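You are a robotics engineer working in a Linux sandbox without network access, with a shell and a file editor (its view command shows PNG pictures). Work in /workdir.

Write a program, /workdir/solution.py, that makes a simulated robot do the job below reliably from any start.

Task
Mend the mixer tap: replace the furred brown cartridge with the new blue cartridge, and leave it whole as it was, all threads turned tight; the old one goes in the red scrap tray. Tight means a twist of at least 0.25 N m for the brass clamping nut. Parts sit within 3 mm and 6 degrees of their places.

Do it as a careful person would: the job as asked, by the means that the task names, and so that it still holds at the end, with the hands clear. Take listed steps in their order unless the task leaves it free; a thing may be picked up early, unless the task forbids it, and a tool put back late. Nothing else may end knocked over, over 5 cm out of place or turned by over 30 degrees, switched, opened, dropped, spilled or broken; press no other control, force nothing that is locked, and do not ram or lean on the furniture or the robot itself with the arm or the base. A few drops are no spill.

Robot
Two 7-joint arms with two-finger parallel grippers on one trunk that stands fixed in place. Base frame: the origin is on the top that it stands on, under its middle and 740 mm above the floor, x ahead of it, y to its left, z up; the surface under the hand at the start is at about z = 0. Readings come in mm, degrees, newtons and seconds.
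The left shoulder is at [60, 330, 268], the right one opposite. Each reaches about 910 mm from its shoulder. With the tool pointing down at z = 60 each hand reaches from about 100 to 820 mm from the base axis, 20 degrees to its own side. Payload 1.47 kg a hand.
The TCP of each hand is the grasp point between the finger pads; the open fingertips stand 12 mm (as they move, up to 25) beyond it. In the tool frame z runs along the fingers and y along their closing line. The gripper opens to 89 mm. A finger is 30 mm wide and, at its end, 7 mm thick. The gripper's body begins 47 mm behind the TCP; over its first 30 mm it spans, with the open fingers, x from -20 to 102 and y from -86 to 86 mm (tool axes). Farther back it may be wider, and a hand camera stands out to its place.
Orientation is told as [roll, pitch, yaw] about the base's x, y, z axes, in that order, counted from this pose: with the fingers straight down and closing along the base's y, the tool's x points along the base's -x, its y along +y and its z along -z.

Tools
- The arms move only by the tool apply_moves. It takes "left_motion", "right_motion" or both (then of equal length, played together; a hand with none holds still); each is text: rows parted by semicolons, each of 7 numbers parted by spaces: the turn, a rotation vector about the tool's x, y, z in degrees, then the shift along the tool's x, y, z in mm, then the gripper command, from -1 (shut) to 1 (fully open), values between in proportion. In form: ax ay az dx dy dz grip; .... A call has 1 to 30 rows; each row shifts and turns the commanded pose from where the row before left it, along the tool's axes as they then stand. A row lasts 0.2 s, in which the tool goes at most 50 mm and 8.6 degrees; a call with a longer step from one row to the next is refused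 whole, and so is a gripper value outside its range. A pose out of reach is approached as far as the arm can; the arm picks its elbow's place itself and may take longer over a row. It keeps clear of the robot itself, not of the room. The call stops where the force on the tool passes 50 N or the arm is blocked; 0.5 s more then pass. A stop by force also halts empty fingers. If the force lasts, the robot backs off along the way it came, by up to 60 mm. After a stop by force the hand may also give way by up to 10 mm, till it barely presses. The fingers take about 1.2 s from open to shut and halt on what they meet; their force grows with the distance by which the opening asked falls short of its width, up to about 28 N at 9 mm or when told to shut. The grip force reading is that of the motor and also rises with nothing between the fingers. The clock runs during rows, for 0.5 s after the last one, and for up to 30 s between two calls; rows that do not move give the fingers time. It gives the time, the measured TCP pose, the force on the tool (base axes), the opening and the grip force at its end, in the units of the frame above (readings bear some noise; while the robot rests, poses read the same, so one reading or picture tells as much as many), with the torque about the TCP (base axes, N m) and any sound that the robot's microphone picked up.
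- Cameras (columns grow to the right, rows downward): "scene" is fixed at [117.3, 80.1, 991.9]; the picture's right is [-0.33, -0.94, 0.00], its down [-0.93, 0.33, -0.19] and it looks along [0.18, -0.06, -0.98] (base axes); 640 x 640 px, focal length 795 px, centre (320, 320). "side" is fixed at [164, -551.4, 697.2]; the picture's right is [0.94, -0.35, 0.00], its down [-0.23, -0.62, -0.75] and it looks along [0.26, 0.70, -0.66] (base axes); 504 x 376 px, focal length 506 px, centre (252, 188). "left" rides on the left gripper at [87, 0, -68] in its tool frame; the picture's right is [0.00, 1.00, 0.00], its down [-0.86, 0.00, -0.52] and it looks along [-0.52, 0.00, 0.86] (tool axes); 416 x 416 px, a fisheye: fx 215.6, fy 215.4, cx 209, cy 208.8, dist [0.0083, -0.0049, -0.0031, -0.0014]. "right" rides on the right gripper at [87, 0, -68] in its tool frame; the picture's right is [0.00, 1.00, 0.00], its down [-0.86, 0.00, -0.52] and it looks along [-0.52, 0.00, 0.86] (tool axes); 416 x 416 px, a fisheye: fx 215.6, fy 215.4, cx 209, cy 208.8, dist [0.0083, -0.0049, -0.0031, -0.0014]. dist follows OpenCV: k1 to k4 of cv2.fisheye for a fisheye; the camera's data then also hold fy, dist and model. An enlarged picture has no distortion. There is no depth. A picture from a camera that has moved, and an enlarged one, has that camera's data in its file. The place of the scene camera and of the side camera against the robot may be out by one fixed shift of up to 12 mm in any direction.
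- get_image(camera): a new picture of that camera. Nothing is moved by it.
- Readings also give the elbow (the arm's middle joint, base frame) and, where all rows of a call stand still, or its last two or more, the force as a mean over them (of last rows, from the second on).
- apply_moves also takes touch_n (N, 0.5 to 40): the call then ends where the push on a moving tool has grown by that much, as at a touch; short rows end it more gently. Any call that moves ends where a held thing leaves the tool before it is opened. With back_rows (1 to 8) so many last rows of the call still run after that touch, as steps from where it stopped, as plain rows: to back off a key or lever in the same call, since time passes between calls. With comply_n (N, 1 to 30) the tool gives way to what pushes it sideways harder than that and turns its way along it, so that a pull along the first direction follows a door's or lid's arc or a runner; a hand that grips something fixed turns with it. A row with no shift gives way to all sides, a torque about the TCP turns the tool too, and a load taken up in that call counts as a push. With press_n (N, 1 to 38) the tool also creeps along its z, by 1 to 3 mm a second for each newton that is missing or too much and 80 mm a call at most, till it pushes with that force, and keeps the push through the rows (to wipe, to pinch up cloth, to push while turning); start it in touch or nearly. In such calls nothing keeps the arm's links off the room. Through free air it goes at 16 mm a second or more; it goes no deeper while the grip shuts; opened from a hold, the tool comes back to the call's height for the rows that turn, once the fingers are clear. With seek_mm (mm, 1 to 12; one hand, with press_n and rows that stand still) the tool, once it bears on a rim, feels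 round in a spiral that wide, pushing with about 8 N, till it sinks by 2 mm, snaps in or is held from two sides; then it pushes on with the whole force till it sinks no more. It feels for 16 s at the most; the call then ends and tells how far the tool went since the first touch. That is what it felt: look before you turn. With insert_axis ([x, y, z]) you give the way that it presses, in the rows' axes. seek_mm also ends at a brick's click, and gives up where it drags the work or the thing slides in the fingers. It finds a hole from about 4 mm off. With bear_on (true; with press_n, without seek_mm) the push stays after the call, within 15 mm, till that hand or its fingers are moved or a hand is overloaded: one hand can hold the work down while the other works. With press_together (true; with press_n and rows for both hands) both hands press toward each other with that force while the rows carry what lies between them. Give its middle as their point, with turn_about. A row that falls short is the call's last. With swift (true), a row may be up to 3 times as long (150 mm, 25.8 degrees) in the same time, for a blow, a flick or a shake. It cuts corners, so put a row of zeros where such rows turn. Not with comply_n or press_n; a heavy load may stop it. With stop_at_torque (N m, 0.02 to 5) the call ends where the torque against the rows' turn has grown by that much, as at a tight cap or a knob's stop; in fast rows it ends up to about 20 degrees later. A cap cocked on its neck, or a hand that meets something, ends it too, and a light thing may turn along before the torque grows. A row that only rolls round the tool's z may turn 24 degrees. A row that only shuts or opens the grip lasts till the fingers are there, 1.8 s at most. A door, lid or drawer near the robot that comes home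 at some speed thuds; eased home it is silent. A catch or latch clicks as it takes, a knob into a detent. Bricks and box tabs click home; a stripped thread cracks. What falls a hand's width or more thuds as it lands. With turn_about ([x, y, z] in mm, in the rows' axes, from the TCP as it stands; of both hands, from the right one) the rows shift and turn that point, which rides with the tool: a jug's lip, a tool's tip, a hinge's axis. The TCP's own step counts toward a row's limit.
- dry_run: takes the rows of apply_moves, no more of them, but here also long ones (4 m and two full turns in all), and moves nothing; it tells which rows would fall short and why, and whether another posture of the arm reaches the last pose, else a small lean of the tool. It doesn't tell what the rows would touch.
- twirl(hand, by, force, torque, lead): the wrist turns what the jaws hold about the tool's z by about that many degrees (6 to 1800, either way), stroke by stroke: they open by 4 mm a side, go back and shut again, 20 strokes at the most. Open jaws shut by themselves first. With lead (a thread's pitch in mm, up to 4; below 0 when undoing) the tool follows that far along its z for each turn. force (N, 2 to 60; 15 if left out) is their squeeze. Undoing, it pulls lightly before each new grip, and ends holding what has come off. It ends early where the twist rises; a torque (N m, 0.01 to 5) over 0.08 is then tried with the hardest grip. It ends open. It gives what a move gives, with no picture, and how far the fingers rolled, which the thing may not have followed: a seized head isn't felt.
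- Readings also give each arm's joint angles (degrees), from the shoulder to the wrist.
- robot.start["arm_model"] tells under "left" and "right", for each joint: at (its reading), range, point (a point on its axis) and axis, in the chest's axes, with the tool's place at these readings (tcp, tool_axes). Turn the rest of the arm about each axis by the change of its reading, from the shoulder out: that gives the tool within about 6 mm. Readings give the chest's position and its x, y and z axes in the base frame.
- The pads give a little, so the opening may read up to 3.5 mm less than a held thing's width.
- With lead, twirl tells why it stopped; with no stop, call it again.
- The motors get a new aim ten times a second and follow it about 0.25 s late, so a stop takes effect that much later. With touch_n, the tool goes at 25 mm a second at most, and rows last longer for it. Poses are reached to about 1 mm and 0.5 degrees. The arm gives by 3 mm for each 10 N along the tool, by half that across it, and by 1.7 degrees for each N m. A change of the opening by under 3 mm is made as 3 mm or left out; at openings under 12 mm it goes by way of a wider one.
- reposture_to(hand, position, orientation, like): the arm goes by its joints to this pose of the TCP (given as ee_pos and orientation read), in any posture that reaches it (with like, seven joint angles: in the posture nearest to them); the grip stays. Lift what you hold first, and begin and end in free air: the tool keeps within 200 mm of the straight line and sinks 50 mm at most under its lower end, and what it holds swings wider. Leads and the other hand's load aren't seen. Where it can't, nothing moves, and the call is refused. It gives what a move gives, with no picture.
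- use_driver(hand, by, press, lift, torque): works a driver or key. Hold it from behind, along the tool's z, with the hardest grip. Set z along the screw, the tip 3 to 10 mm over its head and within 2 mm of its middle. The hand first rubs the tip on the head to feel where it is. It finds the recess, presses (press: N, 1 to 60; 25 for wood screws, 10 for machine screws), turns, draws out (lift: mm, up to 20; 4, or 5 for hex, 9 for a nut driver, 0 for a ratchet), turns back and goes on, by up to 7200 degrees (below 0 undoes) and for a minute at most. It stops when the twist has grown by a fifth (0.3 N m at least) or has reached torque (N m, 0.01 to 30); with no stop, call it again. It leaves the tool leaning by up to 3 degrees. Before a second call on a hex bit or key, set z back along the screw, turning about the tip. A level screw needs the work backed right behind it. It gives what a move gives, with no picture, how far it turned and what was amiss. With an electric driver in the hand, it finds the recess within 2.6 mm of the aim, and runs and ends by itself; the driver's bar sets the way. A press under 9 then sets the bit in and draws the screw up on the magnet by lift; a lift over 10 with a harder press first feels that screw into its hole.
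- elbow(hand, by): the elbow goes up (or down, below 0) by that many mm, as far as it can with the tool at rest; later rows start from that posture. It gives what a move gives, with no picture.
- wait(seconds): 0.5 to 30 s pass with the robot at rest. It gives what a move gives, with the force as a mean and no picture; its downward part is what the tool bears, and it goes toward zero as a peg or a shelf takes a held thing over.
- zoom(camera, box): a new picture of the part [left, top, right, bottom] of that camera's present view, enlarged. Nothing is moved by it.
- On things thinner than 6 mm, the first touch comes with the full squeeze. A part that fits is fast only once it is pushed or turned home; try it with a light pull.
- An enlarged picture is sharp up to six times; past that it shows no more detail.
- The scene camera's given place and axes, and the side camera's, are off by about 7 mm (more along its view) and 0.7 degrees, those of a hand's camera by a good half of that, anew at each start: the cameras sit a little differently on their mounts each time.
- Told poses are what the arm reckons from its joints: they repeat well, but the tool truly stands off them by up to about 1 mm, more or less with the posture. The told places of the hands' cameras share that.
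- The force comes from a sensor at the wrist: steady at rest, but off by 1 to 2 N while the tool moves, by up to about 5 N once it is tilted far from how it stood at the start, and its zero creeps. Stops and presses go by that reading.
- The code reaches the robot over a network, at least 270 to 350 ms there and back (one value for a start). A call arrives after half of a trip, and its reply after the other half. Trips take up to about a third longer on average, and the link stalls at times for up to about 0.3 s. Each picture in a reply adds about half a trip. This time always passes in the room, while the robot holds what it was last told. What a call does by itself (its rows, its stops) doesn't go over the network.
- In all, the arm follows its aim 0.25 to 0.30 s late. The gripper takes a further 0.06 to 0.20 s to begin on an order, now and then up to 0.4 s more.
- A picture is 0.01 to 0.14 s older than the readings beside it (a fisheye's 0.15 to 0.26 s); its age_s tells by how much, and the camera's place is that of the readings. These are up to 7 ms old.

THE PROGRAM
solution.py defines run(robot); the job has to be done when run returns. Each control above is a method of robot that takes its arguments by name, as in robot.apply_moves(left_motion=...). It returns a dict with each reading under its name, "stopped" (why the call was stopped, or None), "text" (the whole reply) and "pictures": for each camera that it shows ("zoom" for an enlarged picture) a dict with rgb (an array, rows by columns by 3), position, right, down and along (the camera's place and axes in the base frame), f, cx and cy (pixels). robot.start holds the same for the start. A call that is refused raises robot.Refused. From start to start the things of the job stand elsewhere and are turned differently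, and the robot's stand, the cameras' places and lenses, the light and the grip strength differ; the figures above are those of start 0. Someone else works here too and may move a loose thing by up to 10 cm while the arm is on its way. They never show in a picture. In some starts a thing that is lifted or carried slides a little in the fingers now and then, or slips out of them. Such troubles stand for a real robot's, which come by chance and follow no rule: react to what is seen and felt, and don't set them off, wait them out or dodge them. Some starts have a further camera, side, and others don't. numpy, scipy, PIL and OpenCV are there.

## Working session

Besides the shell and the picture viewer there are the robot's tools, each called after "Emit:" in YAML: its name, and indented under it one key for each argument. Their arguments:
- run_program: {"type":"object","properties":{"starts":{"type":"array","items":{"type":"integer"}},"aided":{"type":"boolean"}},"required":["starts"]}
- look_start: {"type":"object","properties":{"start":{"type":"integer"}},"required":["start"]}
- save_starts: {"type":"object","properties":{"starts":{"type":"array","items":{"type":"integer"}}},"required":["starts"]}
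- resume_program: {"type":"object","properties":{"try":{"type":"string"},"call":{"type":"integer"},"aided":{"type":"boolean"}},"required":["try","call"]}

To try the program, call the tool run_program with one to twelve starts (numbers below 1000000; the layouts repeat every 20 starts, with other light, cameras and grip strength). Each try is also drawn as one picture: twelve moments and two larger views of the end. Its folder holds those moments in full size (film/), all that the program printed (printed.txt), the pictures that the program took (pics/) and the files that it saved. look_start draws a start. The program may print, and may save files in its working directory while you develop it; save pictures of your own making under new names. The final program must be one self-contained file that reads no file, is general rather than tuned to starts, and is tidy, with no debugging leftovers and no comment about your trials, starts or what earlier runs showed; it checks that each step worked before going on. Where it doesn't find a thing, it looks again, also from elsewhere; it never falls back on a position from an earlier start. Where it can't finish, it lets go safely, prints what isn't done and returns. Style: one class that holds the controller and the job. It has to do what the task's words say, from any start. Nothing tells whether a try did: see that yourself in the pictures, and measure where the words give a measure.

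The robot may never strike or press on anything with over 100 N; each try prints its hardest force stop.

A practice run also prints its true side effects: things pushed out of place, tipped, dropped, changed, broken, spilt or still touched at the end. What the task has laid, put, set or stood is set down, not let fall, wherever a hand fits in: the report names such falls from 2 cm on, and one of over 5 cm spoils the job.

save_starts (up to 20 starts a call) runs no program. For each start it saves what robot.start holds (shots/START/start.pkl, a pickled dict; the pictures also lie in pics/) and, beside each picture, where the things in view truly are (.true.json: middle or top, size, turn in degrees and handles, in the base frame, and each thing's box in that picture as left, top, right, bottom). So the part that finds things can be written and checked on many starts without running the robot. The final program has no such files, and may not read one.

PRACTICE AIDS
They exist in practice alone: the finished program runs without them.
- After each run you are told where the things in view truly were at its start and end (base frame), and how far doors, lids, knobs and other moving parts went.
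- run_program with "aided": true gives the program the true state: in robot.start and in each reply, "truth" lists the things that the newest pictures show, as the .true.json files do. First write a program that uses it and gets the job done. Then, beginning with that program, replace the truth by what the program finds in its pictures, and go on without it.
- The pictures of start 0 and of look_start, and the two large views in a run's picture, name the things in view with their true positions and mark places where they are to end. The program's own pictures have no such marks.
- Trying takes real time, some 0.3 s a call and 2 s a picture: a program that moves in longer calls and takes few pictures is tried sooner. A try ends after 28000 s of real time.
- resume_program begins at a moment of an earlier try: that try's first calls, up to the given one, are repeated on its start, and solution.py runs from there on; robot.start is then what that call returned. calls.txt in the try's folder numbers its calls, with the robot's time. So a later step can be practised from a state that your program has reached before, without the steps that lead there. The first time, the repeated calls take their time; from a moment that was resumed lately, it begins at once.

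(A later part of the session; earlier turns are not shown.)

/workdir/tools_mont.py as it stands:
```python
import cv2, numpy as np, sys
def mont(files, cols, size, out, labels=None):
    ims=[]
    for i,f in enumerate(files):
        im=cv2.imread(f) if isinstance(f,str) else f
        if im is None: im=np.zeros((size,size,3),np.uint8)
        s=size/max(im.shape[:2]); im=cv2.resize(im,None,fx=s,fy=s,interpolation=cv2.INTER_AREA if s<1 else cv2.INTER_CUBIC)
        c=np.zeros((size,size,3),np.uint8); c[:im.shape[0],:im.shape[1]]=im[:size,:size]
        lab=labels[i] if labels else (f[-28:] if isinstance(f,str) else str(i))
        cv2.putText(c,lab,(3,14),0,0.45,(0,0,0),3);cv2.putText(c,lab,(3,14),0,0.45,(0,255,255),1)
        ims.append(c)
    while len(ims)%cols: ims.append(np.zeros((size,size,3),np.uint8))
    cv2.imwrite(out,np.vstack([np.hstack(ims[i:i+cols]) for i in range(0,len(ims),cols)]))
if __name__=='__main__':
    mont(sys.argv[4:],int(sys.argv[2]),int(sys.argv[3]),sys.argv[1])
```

```bash
cd /workdir && for s in 9 12; do echo == $s; cut -c1-260 runs/016_start$s/printed.txt | grep -v " cal " | tail -75; done
```

```text
== 9
80 nut over t 165.9 [435.3, 415.0, 194.6] [-0.1, 0.1, 29.9] F [-0.1, -0.2, -0.7] Tz -0.01 gap 42.5   inhand [ 0.2  0.2 16.6] yaw 90 tilt 0
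81 nut low t 168.0 [434.9, 414.5, 54.9] [0.0, -0.1, 29.9] F [-0.1, -0.1, -0.8] Tz 0.01 gap 42.5   inhand [-0.3  0.4 16.9] yaw 90 tilt 0
82 nut down t 170.1 [435.3, 414.5, 41.6] [0.0, -0.1, 29.9] F [-0.5, 0.0, 0.4] Tz 0.0 gap 42.5 stopped in row 7 (left hand): the force on the tool changed by as much as was asked; the commanded pose now lies on the row's line  inhand [-0.8  0.1 16.6] yaw 90 til
   parked [436.0, 415.0, 25.0] 0
87 brown grip t 179.9 [305.2, 135.6, 141.6] [0.0, 0.0, -0.2] F [0.3, -0.4, 0.1] Tz -0.02 gap 20.9   inhand [ 2.2 -0.6 28.6] yaw -90 tilt 0
89 brown up t 182.8 [304.6, 135.0, 173.3] [0.0, 0.0, -0.2] F [0.1, -0.3, -0.6] Tz -0.01 gap 20.9   inhand [ 1.6 -0.  28.3] yaw -90 tilt 0
93 over tray t 187.6 [330.7, -126.7, 199.5] [0.0, 0.0, -0.1] F [0.3, -0.1, -0.3] Tz -0.01 gap 20.9   inhand [ 2.7 -0.3 28.5] yaw -90 tilt 0
   tray {'name': 'red scrap tray', 'centre': [330.0, -127.0, 25.0], 'size': [110.0, 90.0, 30.0], 'yaw': -90.0, 'tilt': 0, 'foot_top_z': [10.0, 40.0]}
95 over tray t 189.3 [330.8, -126.5, 149.5] [0.0, 0.0, -0.1] F [-0.2, -0.3, -0.6] Tz 0.0 gap 20.9   inhand [ 2.8 -0.5 28.5] yaw -90 tilt 0
   tray {'name': 'red scrap tray', 'centre': [330.0, -127.0, 25.0], 'size': [110.0, 90.0, 30.0], 'yaw': -90.0, 'tilt': 0, 'foot_top_z': [10.0, 40.0]}
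97 brown over t 190.9 [330.6, -126.6, 149.9] [0.0, 0.0, -0.1] F [-0.1, -0.3, -0.5] Tz -0.01 gap 20.9   inhand [ 2.6 -0.4 28.9] yaw -90 tilt 0
98 brown low t 192.2 [330.4, -126.7, 95.8] [0.0, 0.0, -0.1] F [0.2, -0.4, -0.3] Tz 0.0 gap 20.9   inhand [ 3.4 -0.3 28.8] yaw -90 tilt 0
99 brown down t 194.5 [329.4, -127.8, 82.2] [0.1, 0.0, -0.1] F [0.3, -0.2, 0.4] Tz -0.01 gap 20.9 stopped in row 7 (left hand): the force on the tool changed by as much as was asked; the commanded pose now lies on the row's line  inhand [ 3.4 -0.3 29.2] yaw -9
   parked [327.0, -127.0, 53.0] 0
   seen blue [202.0, -35.0, 49.0] 48.0 0
   at grip [202.0, -35.0, 49.0]
107 blue grip t 207.7 [200.3, -33.7, 77.4] [-0.1, -0.1, 138.0] F [0.1, -0.2, 0.0] Tz -0.01 gap 20.9   inhand [ 2.2 -0.1 28.4] yaw -90 tilt 0
108 blue lifted t 209.6 [200.2, -33.3, 200.0] [-0.1, -0.1, 138.1] F [0.0, -0.2, -0.7] Tz 0.01 gap 20.9   inhand [ 2.5  0.1 28. ] yaw -90 tilt 0
110 blue over t 214.7 [304.3, 134.7, 173.4] [0.0, -0.2, 0.2] F [0.1, -0.2, -0.4] Tz 0.0 gap 20.9   inhand [ 2.4  0.3 27.4] yaw -90 tilt 0
112 blue touch t 217.9 [304.4, 134.8, 141.0] [0.0, -0.3, 0.2] F [0.3, 0.1, 0.9] Tz 0.0 gap 20.9 stopped in row 9 (left hand): the force on the tool changed by as much as was asked; the commanded pose now lies on the row's line  inhand [ 1.5  0.2 28. ] yaw -90 
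113 blue press t 220.4 [304.7, 134.5, 140.9] [0.0, -0.2, 0.2] F [-1.0, 1.2, 5.3] Tz 0.0 gap 20.9   inhand [ 1.8  0.5 27.9] yaw -90 tilt 0
   fitted {'name': 'new blue cartridge', 'centre': [303.0, 135.0, 113.0], 'size': [30.0, 33.0, 78.0], 'yaw': -90.0, 'tilt': 0, 'foot_top_z': [74.0, 153.0]}
   seen nut [436.0, 415.0, 25.0] 120.0 0
   at grip [436.0, 415.0, 25.0]
120 nut grip t 231.8 [436.0, 414.8, 39.9] [0.1, 0.2, 29.9] F [-0.1, -0.2, 0.0] Tz 0.0 gap 42.5   inhand [-0.2  0.1 14.9] yaw 90 tilt 0
121 nut lifted t 234.0 [435.9, 414.5, 199.7] [0.1, 0.2, 30.0] F [0.1, -0.1, -0.7] Tz -0.01 gap 42.5   inhand [-0.4  0.4 14.7] yaw 90 tilt 0
124 nut over t 243.2 [305.3, 135.4, 194.6] [-0.2, 0.2, -48.3] F [-0.2, 0.0, -0.5] Tz 0.0 gap 42.5   inhand [-0.2 -0.4 20.6] yaw 89 tilt 0
126 nut touch t 247.8 [305.6, 135.2, 125.8] [-0.1, 0.1, -48.4] F [0.3, 0.1, 0.7] Tz 0.0 gap 42.5 stopped in row 16 (left hand): the force on the tool changed by as much as was asked; the commanded pose now lies on the row's lin  inhand [ 0.2 -0.5 20.8] yaw 89 
127 screw t 253.7 [305.2, 134.9, 124.3] [-0.1, 0.0, 11.6] F [-1.8, 1.9, 3.4] Tz 0.02 gap 42.5   inhand [ 0.2  0.2 20.3] yaw 90 tilt 0
     {'name': 'brass clamping nut', 'centre': [305.0, 135.0, 104.0], 'size': [43.0, 49.0, 29.0], 'yaw': 102.0, 'tilt': 0, 'foot_top_z': [89.0, 118.0]}
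131 screw t 267.3 [304.9, 135.0, 121.1] [-0.1, -0.1, 11.8] F [-1.2, 1.2, 3.7] Tz 0.03 gap 42.5   inhand [-0.1  0.  19.1] yaw 150 tilt 0
     {'name': 'brass clamping nut', 'centre': [305.0, 135.0, 102.0], 'size': [43.0, 49.0, 29.0], 'yaw': 162.0, 'tilt': 0, 'foot_top_z': [88.0, 117.0]}
135 screw t 280.7 [304.8, 135.0, 118.6] [-0.1, -0.1, 11.7] F [-2.2, 3.8, 6.3] Tz 0.04 gap 42.5   inhand [-0.2 -0.  17.6] yaw -150 tilt 0
     {'name': 'brass clamping nut', 'centre': [305.0, 135.0, 101.0], 'size': [43.0, 49.0, 29.0], 'yaw': -138.0, 'tilt': 0, 'foot_top_z': [87.0, 116.0]}
139 screw t 294.6 [305.4, 135.1, 117.3] [-0.1, 0.2, 117.2] F [1.2, -0.5, 0.0] Tz -0.39 gap 42.5 stopped in row 27 (left hand): the torque grew by the amount asked; the commanded pose is now the measured one  inhand [-0.2  0.4 17.3] yaw -90 tilt 0
     {'name': 'brass clamping nut', 'centre': [305.0, 135.0, 100.0], 'size': [43.0, 49.0, 29.0], 'yaw': 27.0, 'tilt': 0, 'foot_top_z': [86.0, 115.0]}
140 tight t 295.7 [305.4, 135.1, 117.3] [-0.1, 0.2, 117.3] F [0.2, -1.0, 0.1] Tz 0.43 gap 42.5   inhand [-0.2  0.4 17.3] yaw -90 tilt 0
141 tight t 296.7 [305.4, 135.1, 117.3] [-0.1, 0.2, 115.9] F [-0.6, -0.5, 0.4] Tz 0.37 gap 42.5   inhand [-0.1  0.4 17.3] yaw -90 tilt 0
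142 tight t 297.8 [305.4, 135.1, 117.3] [-0.1, 0.2, 114.6] F [0.1, 0.0, 0.3] Tz 0.58 gap 42.5   inhand [-0.1  0.4 17.3] yaw -90 tilt 0
   fitted {'name': 'brass clamping nut', 'centre': [305.0, 135.0, 100.0], 'size': [43.0, 49.0, 29.0], 'yaw': 24.0, 'tilt': 0, 'foot_top_z': [86.0, 115.0]}
   seen dome [360.0, 421.0, 30.0] -65.0 0
   at grip [360.0, 421.0, 30.0]
149 dome grip t 309.7 [360.3, 420.7, 47.7] [-0.2, -0.1, 19.6] F [0.4, 0.1, 0.3] Tz 0.0 gap 54.7   inhand [ 0.2  0.4 17.7] yaw -85 tilt 0
150 dome lifted t 311.8 [359.5, 420.4, 202.1] [-0.1, -0.1, 19.6] F [0.2, 0.0, -0.5] Tz -0.02 gap 54.7   inhand [ 0.6 -0.2 17.1] yaw -85 tilt 0
152 dome over t 315.3 [303.7, 134.8, 202.0] [0.0, 0.0, -0.2] F [0.3, 0.0, -0.1] Tz -0.01 gap 54.5   inhand [ 0.7  0.2 18. ] yaw -81 tilt 0
   correct [-2.  0.]
155 dome touch t 320.3 [307.3, 135.2, 147.4] [0.0, 0.0, -0.1] F [0.1, 0.1, -0.1] Tz 0.0 gap 54.5 stopped in row 13 (left hand): the force on the tool changed by as much as was asked; the commanded pose now lies on the row's lin  inhand [ 0.3 -0.2 17.4] yaw -81
156 dome press t 322.8 [308.3, 134.7, 137.6] [0.0, -0.1, -0.1] F [-7.1, 6.9, 24.6] Tz 0.0 gap 54.0   inhand [ 1.3  0.3 16.6] yaw -80 tilt 7
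157 dome seek t 339.9 [306.5, 135.3, 137.6] [-0.7, -1.5, -0.3] F [-2.3, 4.0, 16.0] Tz -0.04 gap 54.0   inhand [ 0.9 -0.1 16.6] yaw -81 tilt 5
   fitted {'name': 'chrome dome cover', 'centre': [306.0, 135.0, 121.0], 'size': [55.0, 55.0, 40.0], 'yaw': -81.0, 'tilt': 5, 'foot_top_z': [98.0, 144.0]}
   seen ring [365.0, 340.0, 16.0] -70.0 0
   at grip [365.0, 340.0, 16.0]
164 ring grip t 350.0 [364.9, 339.2, 36.1] [-0.1, 0.1, 20.0] F [0.0, 0.0, 0.0] Tz -0.01 gap 36.0   inhand [-0.4  0.8 20.1] yaw -90 tilt 0
165 ring lifted t 352.0 [365.4, 340.5, 199.6] [0.0, 0.0, 20.0] F [0.3, 0.0, -0.2] Tz 0.01 gap 36.0   inhand [ 0.5 -0.3 19.6] yaw -90 tilt 0
167 ring over t 355.2 [305.1, 134.9, 190.9] [-0.2, -0.1, 0.1] F [0.1, 0.0, 0.0] Tz -0.01 gap 36.0   inhand [ 1.1  0.2 19.9] yaw -90 tilt 0
169 ring touch t 357.9 [304.8, 135.0, 168.4] [-0.2, 0.0, 0.1] F [0.2, 0.2, -0.1] Tz -0.01 gap 36.0 stopped in row 7 (left hand): the force on the tool changed by as much as was asked; the commanded pose now lies on the row's line  inhand [ 0.8  0.1 20.4] yaw -
170 ring press t 360.4 [305.3, 134.4, 167.7] [-0.2, 0.0, 0.1] F [-0.7, 0.4, 2.6] Tz -0.01 gap 36.0   inhand [ 0.3 -0.3 19.7] yaw -90 tilt 4
171 ring seek t 373.2 [306.2, 134.8, 161.8] [0.1, -0.3, 0.1] F [-0.1, -0.9, 0.6] Tz 0.0 gap 36.0 stopped in row 8 (left hand): it sank and bears again, or is held from two sides; the commanded pose is now the measured one  inhand [ 0.3  0.2 19.8] yaw -90 tilt 
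   fitted {'name': 'yellow limit ring', 'centre': [307.0, 135.0, 138.0], 'size': [36.0, 36.0, 12.0], 'yaw': -90.0, 'tilt': 23, 'foot_top_z': [125.0, 151.0]}
   seen lever [408.0, 270.0, 26.0] -90.0 0
   at grip [408.0, 270.0, 26.0]
178 lever grip t 383.3 [436.9, 270.3, 38.3] [0.0, 0.0, 0.1] F [0.0, -0.3, 0.2] Tz -0.01 gap 41.5   inhand [28.9 -0.2 12.3] yaw -90 tilt 0
179 lever lifted t 385.4 [436.1, 269.8, 199.9] [0.0, -0.1, 0.0] F [0.2, -0.1, -0.9] Tz -0.01 gap 41.5   inhand [30.1  0.2 13.8] yaw -90 tilt 0
181 lever over t 388.3 [304.6, 134.8, 192.1] [0.0, -0.1, 0.1] F [0.1, -0.1, -0.9] Tz -0.01 gap 41.5   inhand [30.6  0.3 14. ] yaw -90 tilt 0
183 lever touch t 391.1 [306.1, 134.5, 169.3] [0.0, -0.3, 0.1] F [2.7, 1.0, -1.2] Tz 0.01 gap 41.5 stopped in row 7 (left hand): the force on the tool changed by as much as was asked; the commanded pose now lies on the row's line  inhand [30.2 -0.4 14.1] yaw -
184 lever press t 393.6 [307.6, 134.8, 161.1] [-0.2, -0.4, 0.1] F [-3.5, 8.4, 22.9] Tz -0.02 gap 41.5  ['heard: snap'] inhand [30.7  0.3  8.9] yaw -90 tilt 0
   fitted {'name': 'chrome tap lever', 'centre': [277.0, 135.0, 152.0], 'size': [42.0, 99.0, 31.0], 'yaw': -90.0, 'tilt': 0, 'foot_top_z': [137.0, 168.0]}
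   seen cap [435.0, 339.0, 17.0] -70.0 0
   at grip [435.0, 339.0, 17.0]
191 cap grip t 403.9 [434.9, 338.9, 38.3] [0.0, 0.1, 19.9] F [0.1, 0.0, 0.2] Tz -0.02 gap 18.7   inhand [-0.2  0.1 21.3] yaw -90 tilt 0
192 cap lifted t 406.0 [434.9, 339.1, 208.4] [0.0, 0.0, 19.8] F [0.1, 0.1, 0.0] Tz -0.01 gap 18.7   inhand [ 0.3 -1.1 21.4] yaw -90 tilt 0
194 cap over t 409.3 [305.6, 134.0, 208.1] [0.2, 0.1, 0.2] F [0.1, 0.1, 0.0] Tz -0.01 gap 18.7   inhand [ 0.6 -0.1 22.1] yaw -104 tilt 0
196 cap touch t 411.7 [305.4, 134.6, 190.7] [0.1, 0.0, 0.3] F [0.2, -1.1, -2.0] Tz 0.01 gap 18.7 stopped in row 5 (left hand): the force on the tool changed by as much as was asked; the commanded pose now lies on the row's line ['heard: snap'] inhand [ 0.4  0.
197 cap press t 414.2 [305.9, 134.6, 189.7] [0.2, 0.1, 0.3] F [-7.5, 6.8, 17.7] Tz 0.01 gap 18.7   inhand [ 0.9  0.3 20.7] yaw -105 tilt 0
   fitted {'name': 'black lever cap', 'centre': [305.0, 135.0, 169.0], 'size': [19.0, 19.0, 14.0], 'yaw': -106.0, 'tilt': 0, 'foot_top_z': [162.0, 176.0]}
== 12
3 survey t 4.9 [369.6, 109.4, 339.3] [0.3, 0.2, 0.0] F [0.1, -0.5, 0.1] Tz 0.01 gap 88.8   
18 cap grip t 29.2 [305.7, 135.0, 190.6] [-0.2, 0.0, 0.0] F [0.2, -1.9, -0.4] Tz 0.02 gap 18.9   inhand [ 0.7  0.1 21.6] yaw -91 tilt 0
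20 cap up t 31.9 [305.2, 135.2, 208.4] [-0.2, 0.0, -0.1] F [0.1, -0.2, -0.3] Tz 0.0 gap 18.9  ['heard: pop'] inhand [ 0.2 -0.1 21.4] yaw -92 tilt 0
22 cap over t 34.9 [435.4, 339.9, 209.1] [0.0, -0.1, 19.8] F [-0.2, -0.4, -0.1] Tz 0.0 gap 18.9   inhand [ 0.4  0.2 22.1] yaw -92 tilt 0
23 cap low t 37.0 [435.0, 340.7, 51.7] [0.0, -0.1, 19.7] F [0.0, -0.2, -0.1] Tz 0.0 gap 18.9   inhand [ 0.9  0.6 21.7] yaw -92 tilt 0
24 cap down t 39.2 [435.0, 340.0, 38.4] [-0.1, -0.1, 19.7] F [-0.1, -0.4, 0.1] Tz 0.0 gap 18.9 stopped in row 7 (left hand): the force on the tool changed by as much as was asked; the commanded pose now lies on the row's line  inhand [ 0.   0.  21.4] yaw -92 t
   parked [435.0, 340.0, 17.0] 0
29 lever grip t 47.9 [305.7, 134.7, 165.1] [0.3, -0.1, 0.2] F [0.0, -0.1, 0.0] Tz 0.0 gap 41.4   inhand [29.7  0.3 13.1] yaw -90 tilt 0
31 lever up t 50.7 [305.3, 135.2, 191.9] [0.1, 0.2, 0.1] F [-0.2, -0.1, -1.2] Tz 0.0 gap 41.4  ['heard: pop'] inhand [29.3 -0.2 13. ] yaw -90 tilt 0
33 lever over t 53.4 [436.3, 270.3, 191.8] [0.2, 0.2, 0.1] F [-0.2, -0.4, -1.2] Tz 0.0 gap 41.4   inhand [29.3 -0.3 12.9] yaw -90 tilt 0
34 lever low t 55.2 [433.5, 270.8, 52.4] [0.2, 0.3, 0.1] F [-0.2, -0.4, -1.3] Tz 0.01 gap 41.4   inhand [29.4  0.2 12.6] yaw -90 tilt 0
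35 lever down t 57.5 [435.6, 269.8, 37.9] [0.2, 0.3, 0.1] F [-0.1, -0.5, 0.0] Tz 0.01 gap 41.4 stopped in row 7 (left hand): the force on the tool changed by as much as was asked; the commanded pose now lies on the row's line  inhand [29.5  0.2 12.1] yaw -90 t
   parked [406.0, 270.0, 26.0] 0
40 ring grip t 66.5 [305.7, 134.4, 150.3] [-0.2, 0.0, 0.2] F [0.0, -0.2, 0.0] Tz 0.01 gap 35.9   inhand [ 0.7 -0.3 21.3] yaw -90 tilt 0
42 ring up t 69.6 [305.7, 135.0, 191.2] [-0.2, 0.0, 0.1] F [0.2, -0.3, 0.0] Tz 0.01 gap 35.9   inhand [ 0.7  0.1 21.2] yaw -90 tilt 0
44 ring over t 72.6 [365.2, 339.8, 191.2] [-0.2, -0.1, 20.1] F [-0.3, -0.1, 0.0] Tz 0.01 gap 35.1   inhand [ 1.4 -0.3 21.2] yaw -100 tilt 0
45 ring low t 74.4 [365.4, 339.3, 51.2] [-0.2, 0.0, 20.0] F [0.0, 0.1, -0.2] Tz 0.01 gap 35.1   inhand [ 1.4  0.3 21.2] yaw -100 tilt 0
46 ring down t 76.6 [365.2, 339.4, 37.1] [-0.2, 0.0, 20.0] F [-0.8, 0.3, 0.7] Tz 0.0 gap 35.1 stopped in row 7 (left hand): the force on the tool changed by as much as was asked; the commanded pose now lies on the row's line  inhand [ 1.3  0.1 21.1] yaw -100 t
   parked [364.0, 339.0, 16.0] 0
51 dome grip t 85.7 [305.5, 135.9, 120.7] [-0.2, 0.0, -0.2] F [-0.3, -0.3, -0.1] Tz 0.01 gap 54.8  ['heard: pop'] inhand [ 0.5  0.2 18.7] yaw -90 tilt 0
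53 dome up t 89.3 [305.4, 136.5, 202.7] [-0.2, -0.1, -0.2] F [0.0, 0.1, -0.4] Tz 0.01 gap 54.8   inhand [ 0.4 -0.4 18.7] yaw -90 tilt 0
55 dome over t 92.6 [359.5, 420.2, 202.5] [0.3, -0.1, 20.0] F [0.0, -0.2, -0.7] Tz 0.0 gap 54.8   inhand [ 0.6 -0.1 18.5] yaw -90 tilt 0
56 dome low t 94.4 [359.8, 419.8, 63.6] [0.2, 0.0, 20.0] F [-0.3, -0.1, -0.3] Tz 0.0 gap 54.8   inhand [ 0.7  0.4 18.6] yaw -90 tilt 0
57 dome down t 96.6 [359.4, 420.2, 48.7] [0.2, 0.0, 19.9] F [-0.3, 0.1, 0.3] Tz -0.01 gap 54.8 stopped in row 7 (left hand): the force on the tool changed by as much as was asked; the commanded pose now lies on the row's line  inhand [ 0.4 -0.1 18.7] yaw -90 t
   parked [359.0, 420.0, 30.0] 0
62 nut grip t 106.7 [305.1, 134.9, 115.9] [-0.1, 0.1, 0.0] F [1.3, -1.7, -0.2] Tz 0.11 gap 42.5   inhand [ 0.1  0.1 15.9] yaw -90 tilt 0
64 crack t 108.8 [305.0, 134.9, 115.9] [0.0, 0.0, 12.2] F [1.3, -2.2, -0.2] Tz -0.04 gap 42.5   inhand [-0.   0.1 14.9] yaw -90 tilt 0
65 undo t 113.6 [304.9, 134.7, 117.0] [0.1, 0.0, -59.9] F [-0.4, -4.5, -3.1] Tz -0.03 gap 42.5   inhand [ 0.2  0.2 15. ] yaw -90 tilt 0
69 undo t 127.8 [304.7, 135.3, 118.9] [0.0, 0.1, -59.9] F [1.6, -1.4, -2.7] Tz 0.04 gap 42.5   inhand [-0.4  0.1 15.9] yaw -150 tilt 0
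73 undo t 140.8 [304.6, 135.3, 120.8] [0.2, 0.1, -59.8] F [1.2, 2.4, 0.0] Tz -0.04 gap 42.5   inhand [-0.5  0.1 16.8] yaw 150 tilt 0
77 undo t 152.5 [304.8, 135.5, 123.2] [-0.1, 0.0, -119.8] F [1.7, 2.2, -0.7] Tz 0.01 gap 42.5   inhand [-0.3  0.5 17.2] yaw 90 tilt 0
78 nut up t 155.7 [305.0, 134.8, 195.4] [0.1, 0.0, -119.9] F [0.3, -0.9, -0.8] Tz 0.01 gap 42.5   inhand [-0.7  0.4 17.4] yaw 90 tilt 0
80 nut over t 162.3 [435.3, 414.5, 195.4] [0.5, 0.0, 30.1] F [-0.1, -0.3, -0.6] Tz -0.01 gap 42.5   inhand [-0.9 -0.1 17.4] yaw 90 tilt 0
81 nut low t 164.1 [434.5, 414.2, 54.1] [0.2, 0.0, 30.1] F [-0.2, -0.3, -0.6] Tz 0.0 gap 42.5   inhand [-0.8  0.4 17.1] yaw 90 tilt 0
82 nut down t 166.2 [434.3, 414.5, 41.7] [0.2, 0.1, 30.1] F [-0.4, -0.2, 0.5] Tz -0.01 gap 42.5 stopped in row 7 (left hand): the force on the tool changed by as much as was asked; the commanded pose now lies on the row's line  inhand [-0.   0.5 16.7] yaw 90 t
   parked [434.0, 415.0, 25.0] 0
87 brown grip t 177.2 [304.7, 135.0, 141.3] [0.0, -0.1, 0.1] F [-0.3, -0.2, 0.5] Tz 0.01 gap 20.7   inhand [ 1.7  0.  28.3] yaw -90 tilt 1
89 brown up t 180.0 [304.0, 135.3, 173.9] [0.0, -0.1, 0.0] F [-0.5, -0.4, -0.3] Tz 0.0 gap 20.7   inhand [ 1.  -0.3 27.9] yaw -90 tilt 1
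93 over tray t 184.7 [330.0, -127.4, 199.8] [0.0, 0.0, 0.1] F [-0.3, -0.2, -0.2] Tz 0.0 gap 20.7   inhand [ 1.  -0.6 27.8] yaw -90 tilt 1
   tray {'name': 'red scrap tray', 'centre': [330.0, -127.0, 25.0], 'size': [110.0, 90.0, 30.0], 'yaw': -90.0, 'tilt': 0, 'foot_top_z': [10.0, 40.0]}
95 over tray t 186.4 [330.1, -127.1, 150.4] [0.0, 0.0, 0.1] F [0.0, -0.5, -0.2] Tz 0.0 gap 20.7   inhand [ 1.1  0.1 28.4] yaw -90 tilt 0
   tray {'name': 'red scrap tray', 'centre': [330.0, -127.0, 25.0], 'size': [110.0, 90.0, 30.0], 'yaw': -90.0, 'tilt': 0, 'foot_top_z': [10.0, 40.0]}
97 brown over t 187.8 [329.8, -127.2, 150.8] [0.0, 0.0, 0.0] F [-0.3, -0.3, -0.2] Tz 0.0 gap 20.7   inhand [ 0.8  0.2 27.8] yaw -90 tilt 0
98 brown low t 189.1 [330.0, -126.6, 95.6] [0.0, 0.0, 0.0] F [-0.6, -0.2, -0.2] Tz 0.0 gap 20.7   inhand [ 1.  -0.4 27.6] yaw -90 tilt 0
99 brown down t 191.4 [328.6, -127.1, 81.1] [0.0, 0.0, 0.0] F [-0.1, -0.4, 1.0] Tz 0.0 gap 20.7 stopped in row 8 (left hand): the force on the tool changed by as much as was asked; the commanded pose now lies on the row's line  inhand [ 0.6  0.1 28.1] yaw -90 
   parked [328.0, -127.0, 53.0] 0
   seen blue [210.0, -12.0, 49.0] 117.0 0
   at grip [210.0, -12.0, 49.0]
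107 blue grip t 205.6 [208.9, -12.5, 77.8] [0.1, -0.3, -153.1] F [-0.3, -0.6, 0.4] Tz 0.0 gap 20.7   inhand [ 1.4  0.  28.8] yaw -90 tilt 0
108 blue lifted t 207.4 [208.9, -11.9, 200.9] [0.1, -0.2, -153.1] F [-0.2, -0.4, -0.3] Tz -0.01 gap 20.7   inhand [ 1.5 -0.4 28.9] yaw -90 tilt 0
110 blue over t 214.1 [305.8, 135.2, 173.6] [0.0, 0.2, -0.1] F [0.0, -0.3, -0.4] Tz 0.0 gap 20.7   inhand [ 1.7 -0.2 28.6] yaw -83 tilt 1
112 blue touch t 216.5 [305.7, 135.1, 152.8] [0.0, 0.2, -0.1] F [-0.3, -0.1, -0.1] Tz 0.0 gap 20.7 stopped in row 6 (left hand): the force on the tool changed by as much as was asked; the commanded pose now lies on the row's line  inhand [ 1.6 -0.1 28.8] yaw -
113 blue press t 219.0 [306.1, 134.8, 152.7] [-0.1, 0.2, 0.0] F [0.4, 0.1, 4.5] Tz 0.0 gap 20.7   inhand [ 2.   0.3 28.7] yaw -83 tilt 2
114 blue seek t 236.0 [309.1, 135.4, 151.2] [-0.5, -0.8, 0.1] F [1.3, -0.3, 5.0] Tz 0.0 gap 20.7   inhand [ 2.5 -0.2 28.2] yaw -82 tilt 6
   fitted {'name': 'new blue cartridge', 'centre': [309.0, 135.0, 122.0], 'size': [30.0, 33.0, 78.0], 'yaw': -82.0, 'tilt': 10, 'foot_top_z': [80.0, 164.0]}
   seen nut [434.0, 415.0, 25.0] 120.0 0
   at grip [434.0, 415.0, 25.0]
121 nut grip t 247.0 [434.8, 414.8, 40.4] [0.1, 0.1, 30.1] F [-0.1, -0.3, 0.5] Tz 0.01 gap 42.5   inhand [ 0.6  0.5 15.4] yaw 90 tilt 0
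122 nut lifted t 249.2 [434.9, 415.4, 200.4] [0.2, 0.2, 30.1] F [0.3, -0.4, 0.2] Tz -0.01 gap 25.5 stopped in row 6 (left hand): the held thing left the tool; the commanded pose is now the measured one ['heard: thud'] inhand [  9.8  92.8 183.8] yaw -123 tilt 1
LOST nut ['chest axes: [[1.0, 0.0, 0.0], [0.0, 1.0, 0.0], [0.0, 0.0, 1.0]]', 'heard: thud', 'stopped in row 6 (left hand): the held thing left the tool; the commanded pose is now the measured one']
blue {'name': 'new blue cartridge', 'centre': [309.0, 135.0, 122.0], 'size': [30.0, 33.0, 78.0], 'yaw': -82.0, 'tilt': 10, 'foot_top_z': [80.0, 164.0]}
ring {'name': 'yellow limit ring', 'centre': [364.0, 339.0, 16.0], 'size': [36.0, 36.0, 12.0], 'yaw': -80.0, 'tilt': 0, 'foot_top_z': [10.0, 22.0]}
dome {'name': 'chrome dome cover', 'centre': [355.0, 425.0, 30.0], 'size': [55.0, 55.0, 40.0], 'yaw': -57.0, 'tilt': 0, 'foot_top_z': [10.0, 51.0]}
lever {'name': 'chrome tap lever', 'centre': [406.0, 270.0, 26.0], 'size': [42.0, 99.0, 31.0], 'yaw': -90.0, 'tilt': 0, 'foot_top_z': [10.0, 41.0]}
cap {'name': 'black lever cap', 'centre': [434.0, 340.0, 17.0], 'size': [19.0, 19.0, 14.0], 'yaw': -72.0, 'tilt': 0, 'foot_top_z': [10.0, 24.0]}
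tray {'name': 'red scrap tray', 'centre': [330.0, -127.0, 25.0], 'size': [110.0, 90.0, 30.0], 'yaw': -90.0, 'tilt': 0, 'foot_top_z': [10.0, 40.0]}
brown {'name': 'furred brown cartridge', 'centre': [328.0, -127.0, 53.0], 'size': [30.0, 33.0, 78.0], 'yaw': -90.0, 'tilt': 0, 'foot_top_z': [14.0, 93.0]}
nut {'name': 'brass clamping nut', 'centre': [381.0, 490.0, 15.0], 'size': [43.0, 49.0, 29.0], 'yaw': -92.0, 'tilt': 178, 'foot_top_z': [0.0, 30.0]}
```

View /workdir/runs/016_start9/film.png

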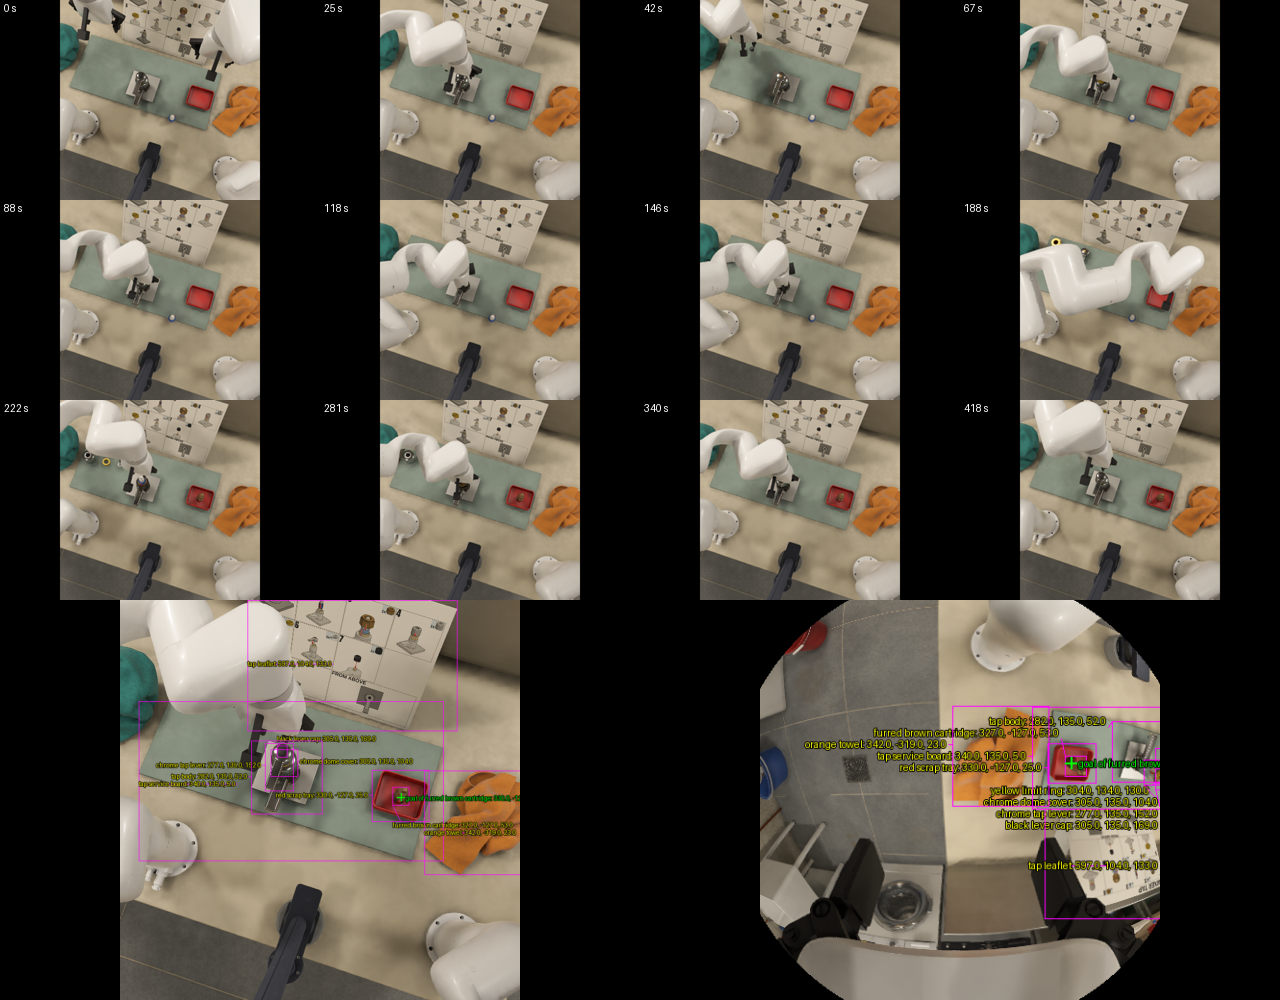

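```bash
cd /workdir && d=runs/016_start5; python3 tools_mont.py v/a.png 4 400 $d/*_cap_seated.png $d/*_lever_seated.png $d/*_ring_seated.png $d/*_dome_seated.png $d/*_nut_seated.png $d/*_brown_seated.png $d/*blue_stand.png $d/*blue_over.png $d/*nut_stand.png $d/*dome_stand.png $d/*ring_stand.png $d/*lever_stand.png; python3 tools_mont.py v/b.png 4 400 $d/*_cap_stand.png $d/*_cap_over.png $d/*_lever_over.png $d/*_ring_over.png $d/*_dome_over.png $d/*_nut_over.png $d/*blue_lifted.png $d/*blue_fitted.png $d/*_scene.png $d/*_survey.png $d/*lever_hover.png $d/*blue_hover.png
```

```text
(no output)
```

View /workdir/v/a.png

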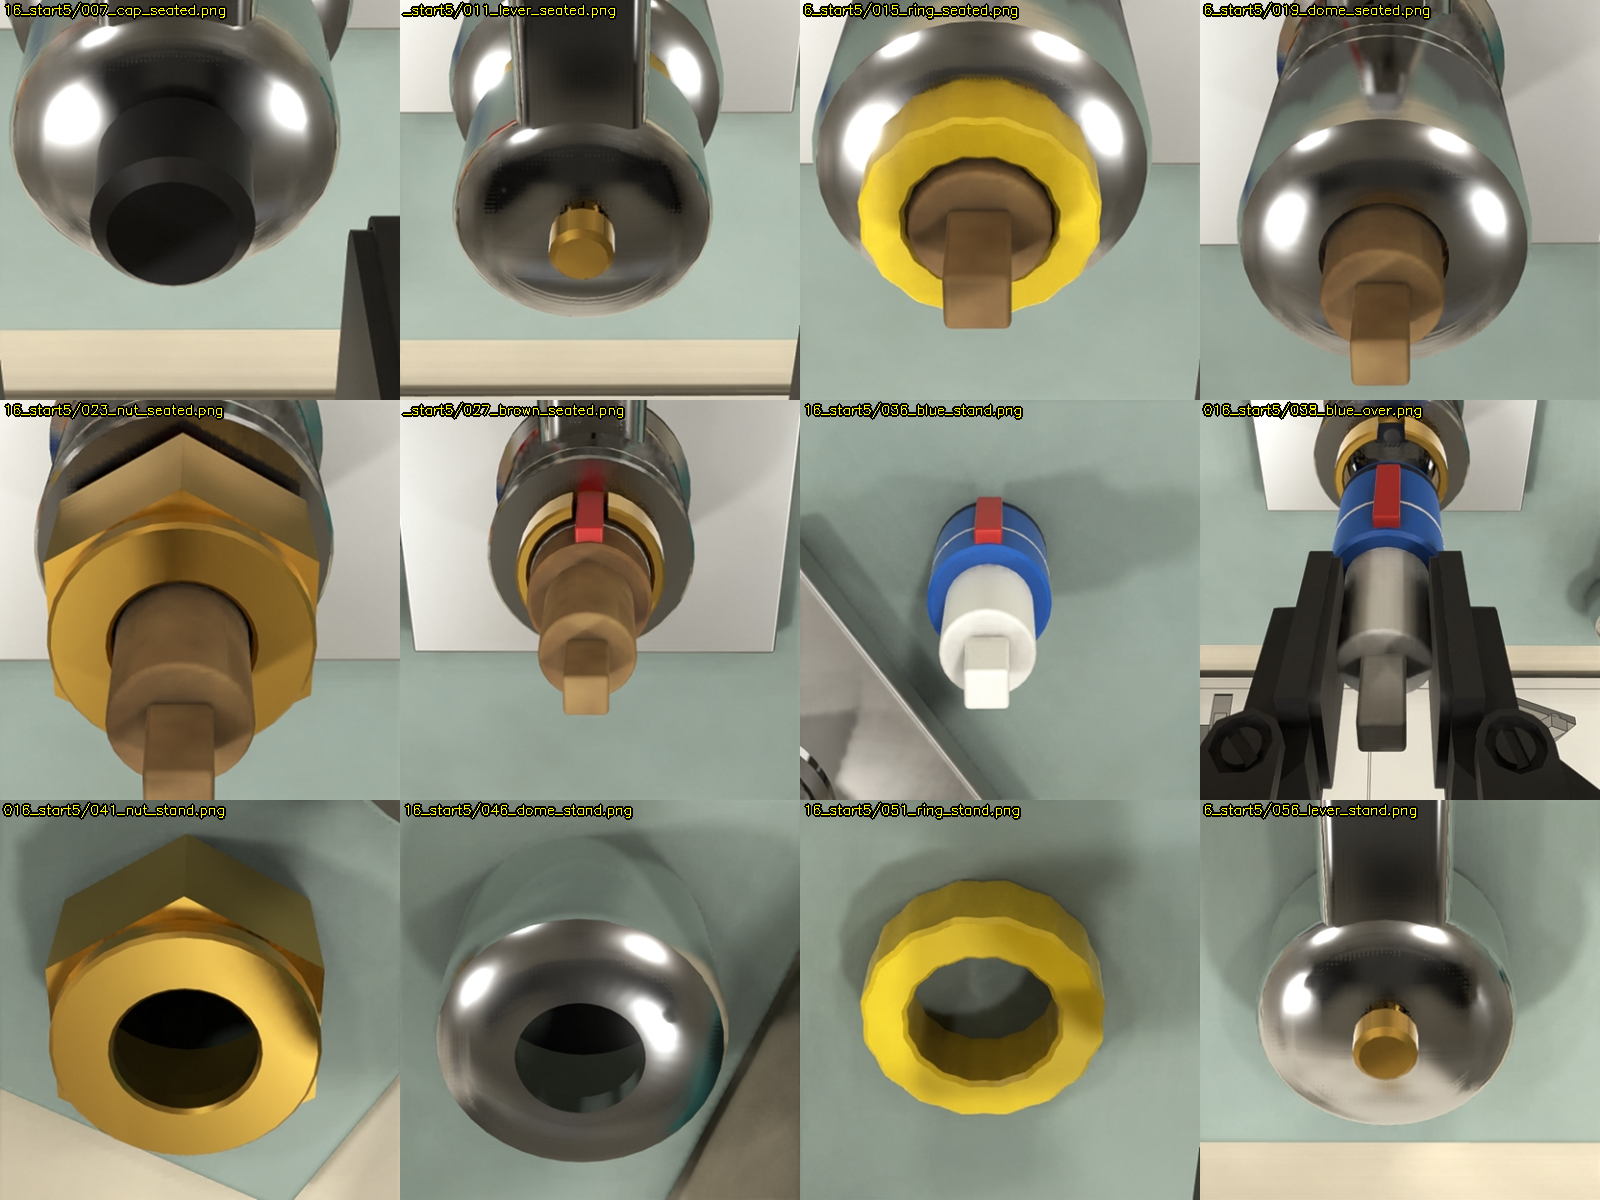

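View /workdir/v/b.png

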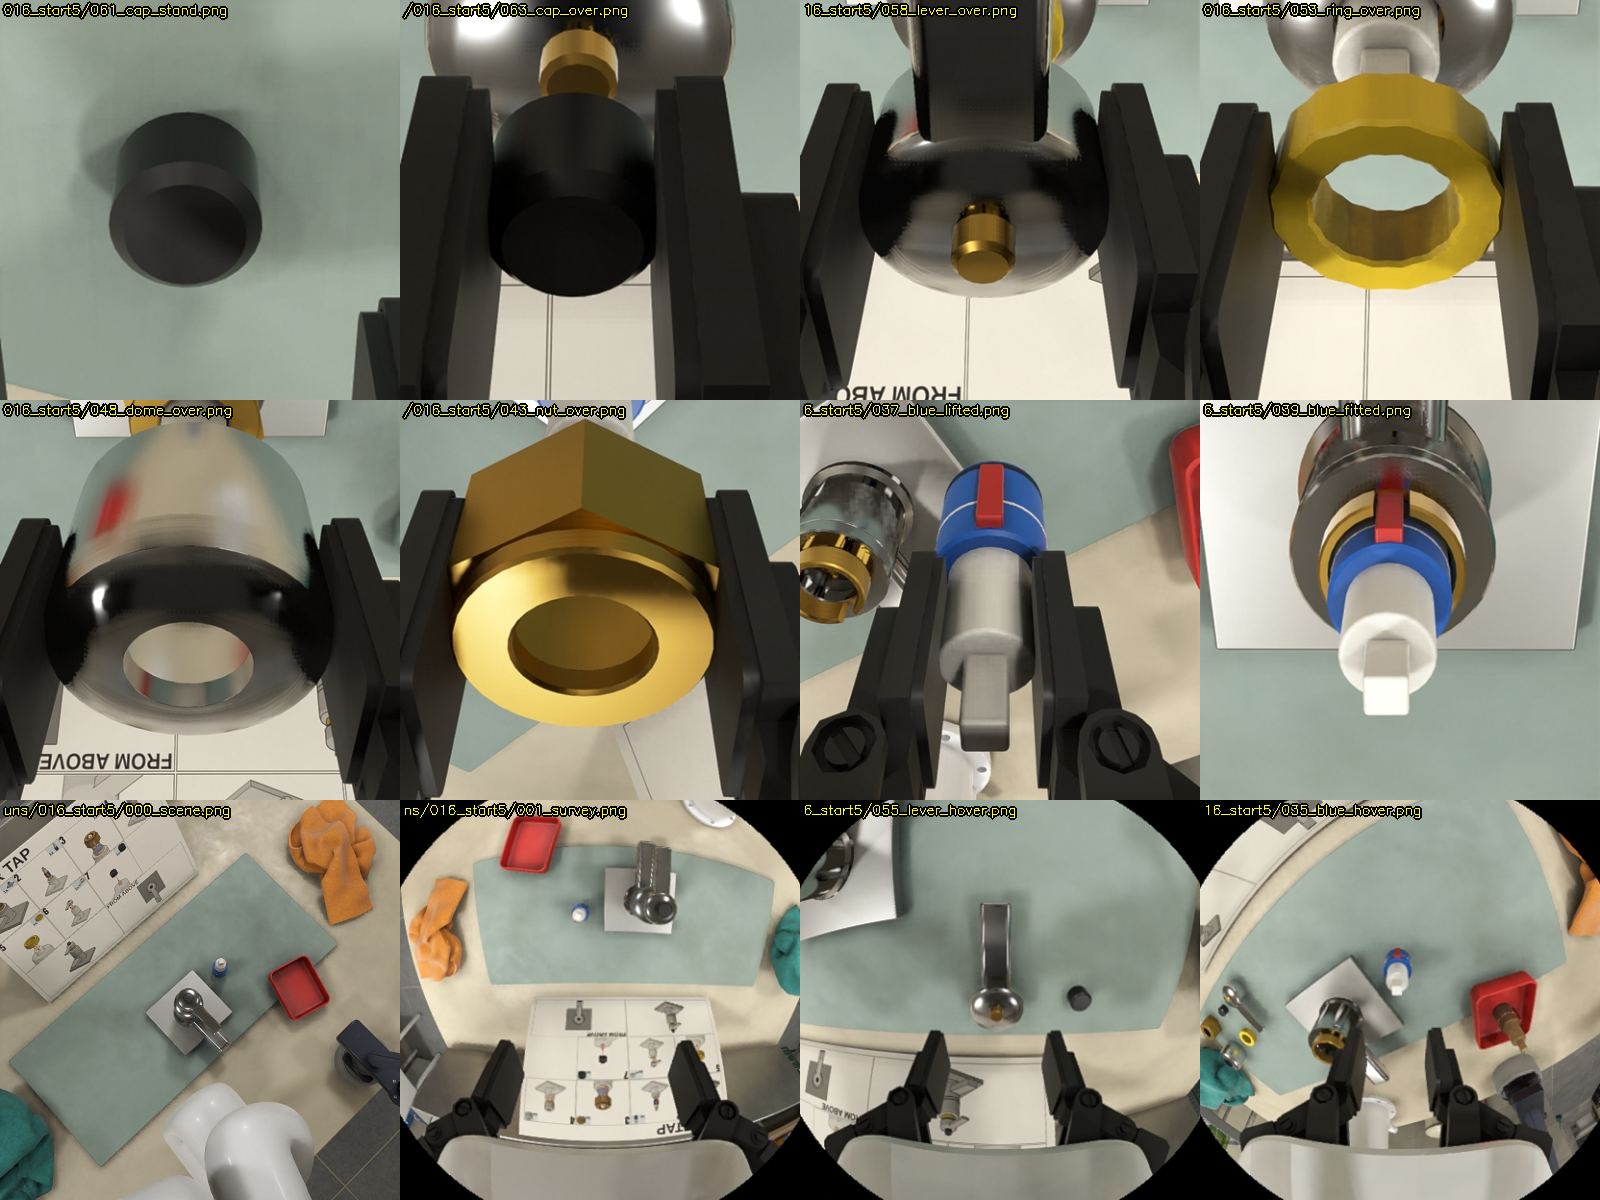

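```bash
cd /workdir && cat > /tmp/mv.py <<'E'
import pickle,glob,numpy as np
for d in sorted(glob.glob('runs/01[56]_start*')):
    try: log,shots=pickle.load(open(d+'/log.pkl','rb'))
    except Exception as e: print(d,e); continue
    last={}
    for i,(name,k,r) in enumerate(log):
        for t in r.get('truth',[]):
            if 'centre' not in t: continue
            n=t['name']; c=np.array(t['centre'])
            if n in last:
                p,j=last[n]
                if np.linalg.norm(c-p)>8 and p[2]<60 and c[2]<60 and abs(p[2]-c[2])<11:
                    print(d[-11:],n,j,p,'->',i,c,t['yaw'],t['tilt'],[log[q][2].get('left_ee_pos') for q in (j,i)])
            last[n]=(c,i)
E
python3 /tmp/mv.py; ls runs/00[2-5]_start0 | head -80
```

```text
/015_start2 black lever cap 23 [228.  37.  50.] -> 24 [227.  37.  41.] -90.0 2 [[219.5, 39.3, 71.3], [217.8, 38.8, 62.7]]
/015_start2 tap body 24 [281. 185.  52.] -> 25 [307. 227.  52.] -93.0 0 [[217.8, 38.8, 62.7], [271.6, 144.2, 86.1]]
/015_start3 furred brown cartridge 99 [119. -67.  51.] -> 100 [107. -68.  49.] -87.0 7 [[120.3, -67.0, 79.0], [118.9, -68.1, 192.0]]
016_start10 chrome dome cover 83 [360. 419.  30.] -> 84 [309. 413.  32.] -69.0 0 [[434.7, 415.5, 104.5], None]
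016_start10 chrome dome cover 84 [309. 413.  32.] -> 85 [300. 413.  30.] -69.0 0 [None, [304.6, 134.9, 229.8]]
016_start11 brass clamping nut 120 [435. 414.  25.] -> 121 [516. 398.  24.] 135.0 104 [[434.8, 413.6, 39.9], [434.8, 413.7, 200.1]]
016_start11 brass clamping nut 121 [516. 398.  24.] -> 122 [522. 393.  21.] 105.0 90 [[434.8, 413.7, 200.1], None]
016_start12 brass clamping nut 121 [434. 415.  25.] -> 122 [379. 491.  17.] -93.0 173 [[434.8, 414.8, 40.4], [434.9, 415.4, 200.4]]
016_start13 black lever cap 192 [435. 340.  17.] -> 193 [463. 360.  17.] -27.0 180 [[435.1, 340.3, 37.7], [434.9, 340.2, 136.6]]
/016_start5 furred brown cartridge 101 [191. -14.  53.] -> 102 [179. -13.  51.] 0.0 8 [[190.4, -11.7, 81.5], [190.2, -10.5, 193.8]]
/016_start8 brass clamping nut 84 [446. 470.  32.] -> 85 [451. 473.  25.] 120.0 0 [[441.0, 468.5, 61.1], [434.2, 464.9, 104.6]]
/016_start8 chrome tap lever 187 [406. 319.  26.] -> 188 [379. 301.  30.] 40.0 145 [[434.0, 318.7, 37.9], [434.2, 318.6, 200.2]]
/016_start8 chrome tap lever 188 [379. 301.  30.] -> 189 [391. 319.  28.] -86.0 79 [[434.2, 318.6, 200.2], None]
runs/002_start0:
calls.txt
cart_side.pkl
cart_side.png
film
film.png
l1.pkl
l1.png
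leaf0.pkl
leaf0.png
leaf_0.pkl
leaf_0.png
leaf_1.pkl
leaf_1.png
leaf_2.pkl
leaf_2.png
leaf_3.pkl
leaf_3.png
leaf_4.pkl
leaf_4.png
leaf_5.pkl
leaf_5.png
leaf_6.pkl
leaf_6.png
leaf_7.pkl
leaf_7.png
leaf_8.pkl
leaf_8.png
leaf_9.pkl
leaf_9.png
leaf_side.pkl
leaf_side.png
pics
printed.txt
solution.py
tap_side.pkl
tap_side.png

runs/003_start0:
a.pkl
a.png
az.pkl
az.png
calls.txt
film
film.png
pics
printed.txt
solution.py

runs/004_start0:
a.pkl
a.png
calls.txt
film
film.png
pics
printed.txt
s.pkl
s.png
solution.py

runs/005_start0:
calls.txt
cap_down.pkl
cap_down.png
film
film.png
pics
printed.txt
solution.py
```

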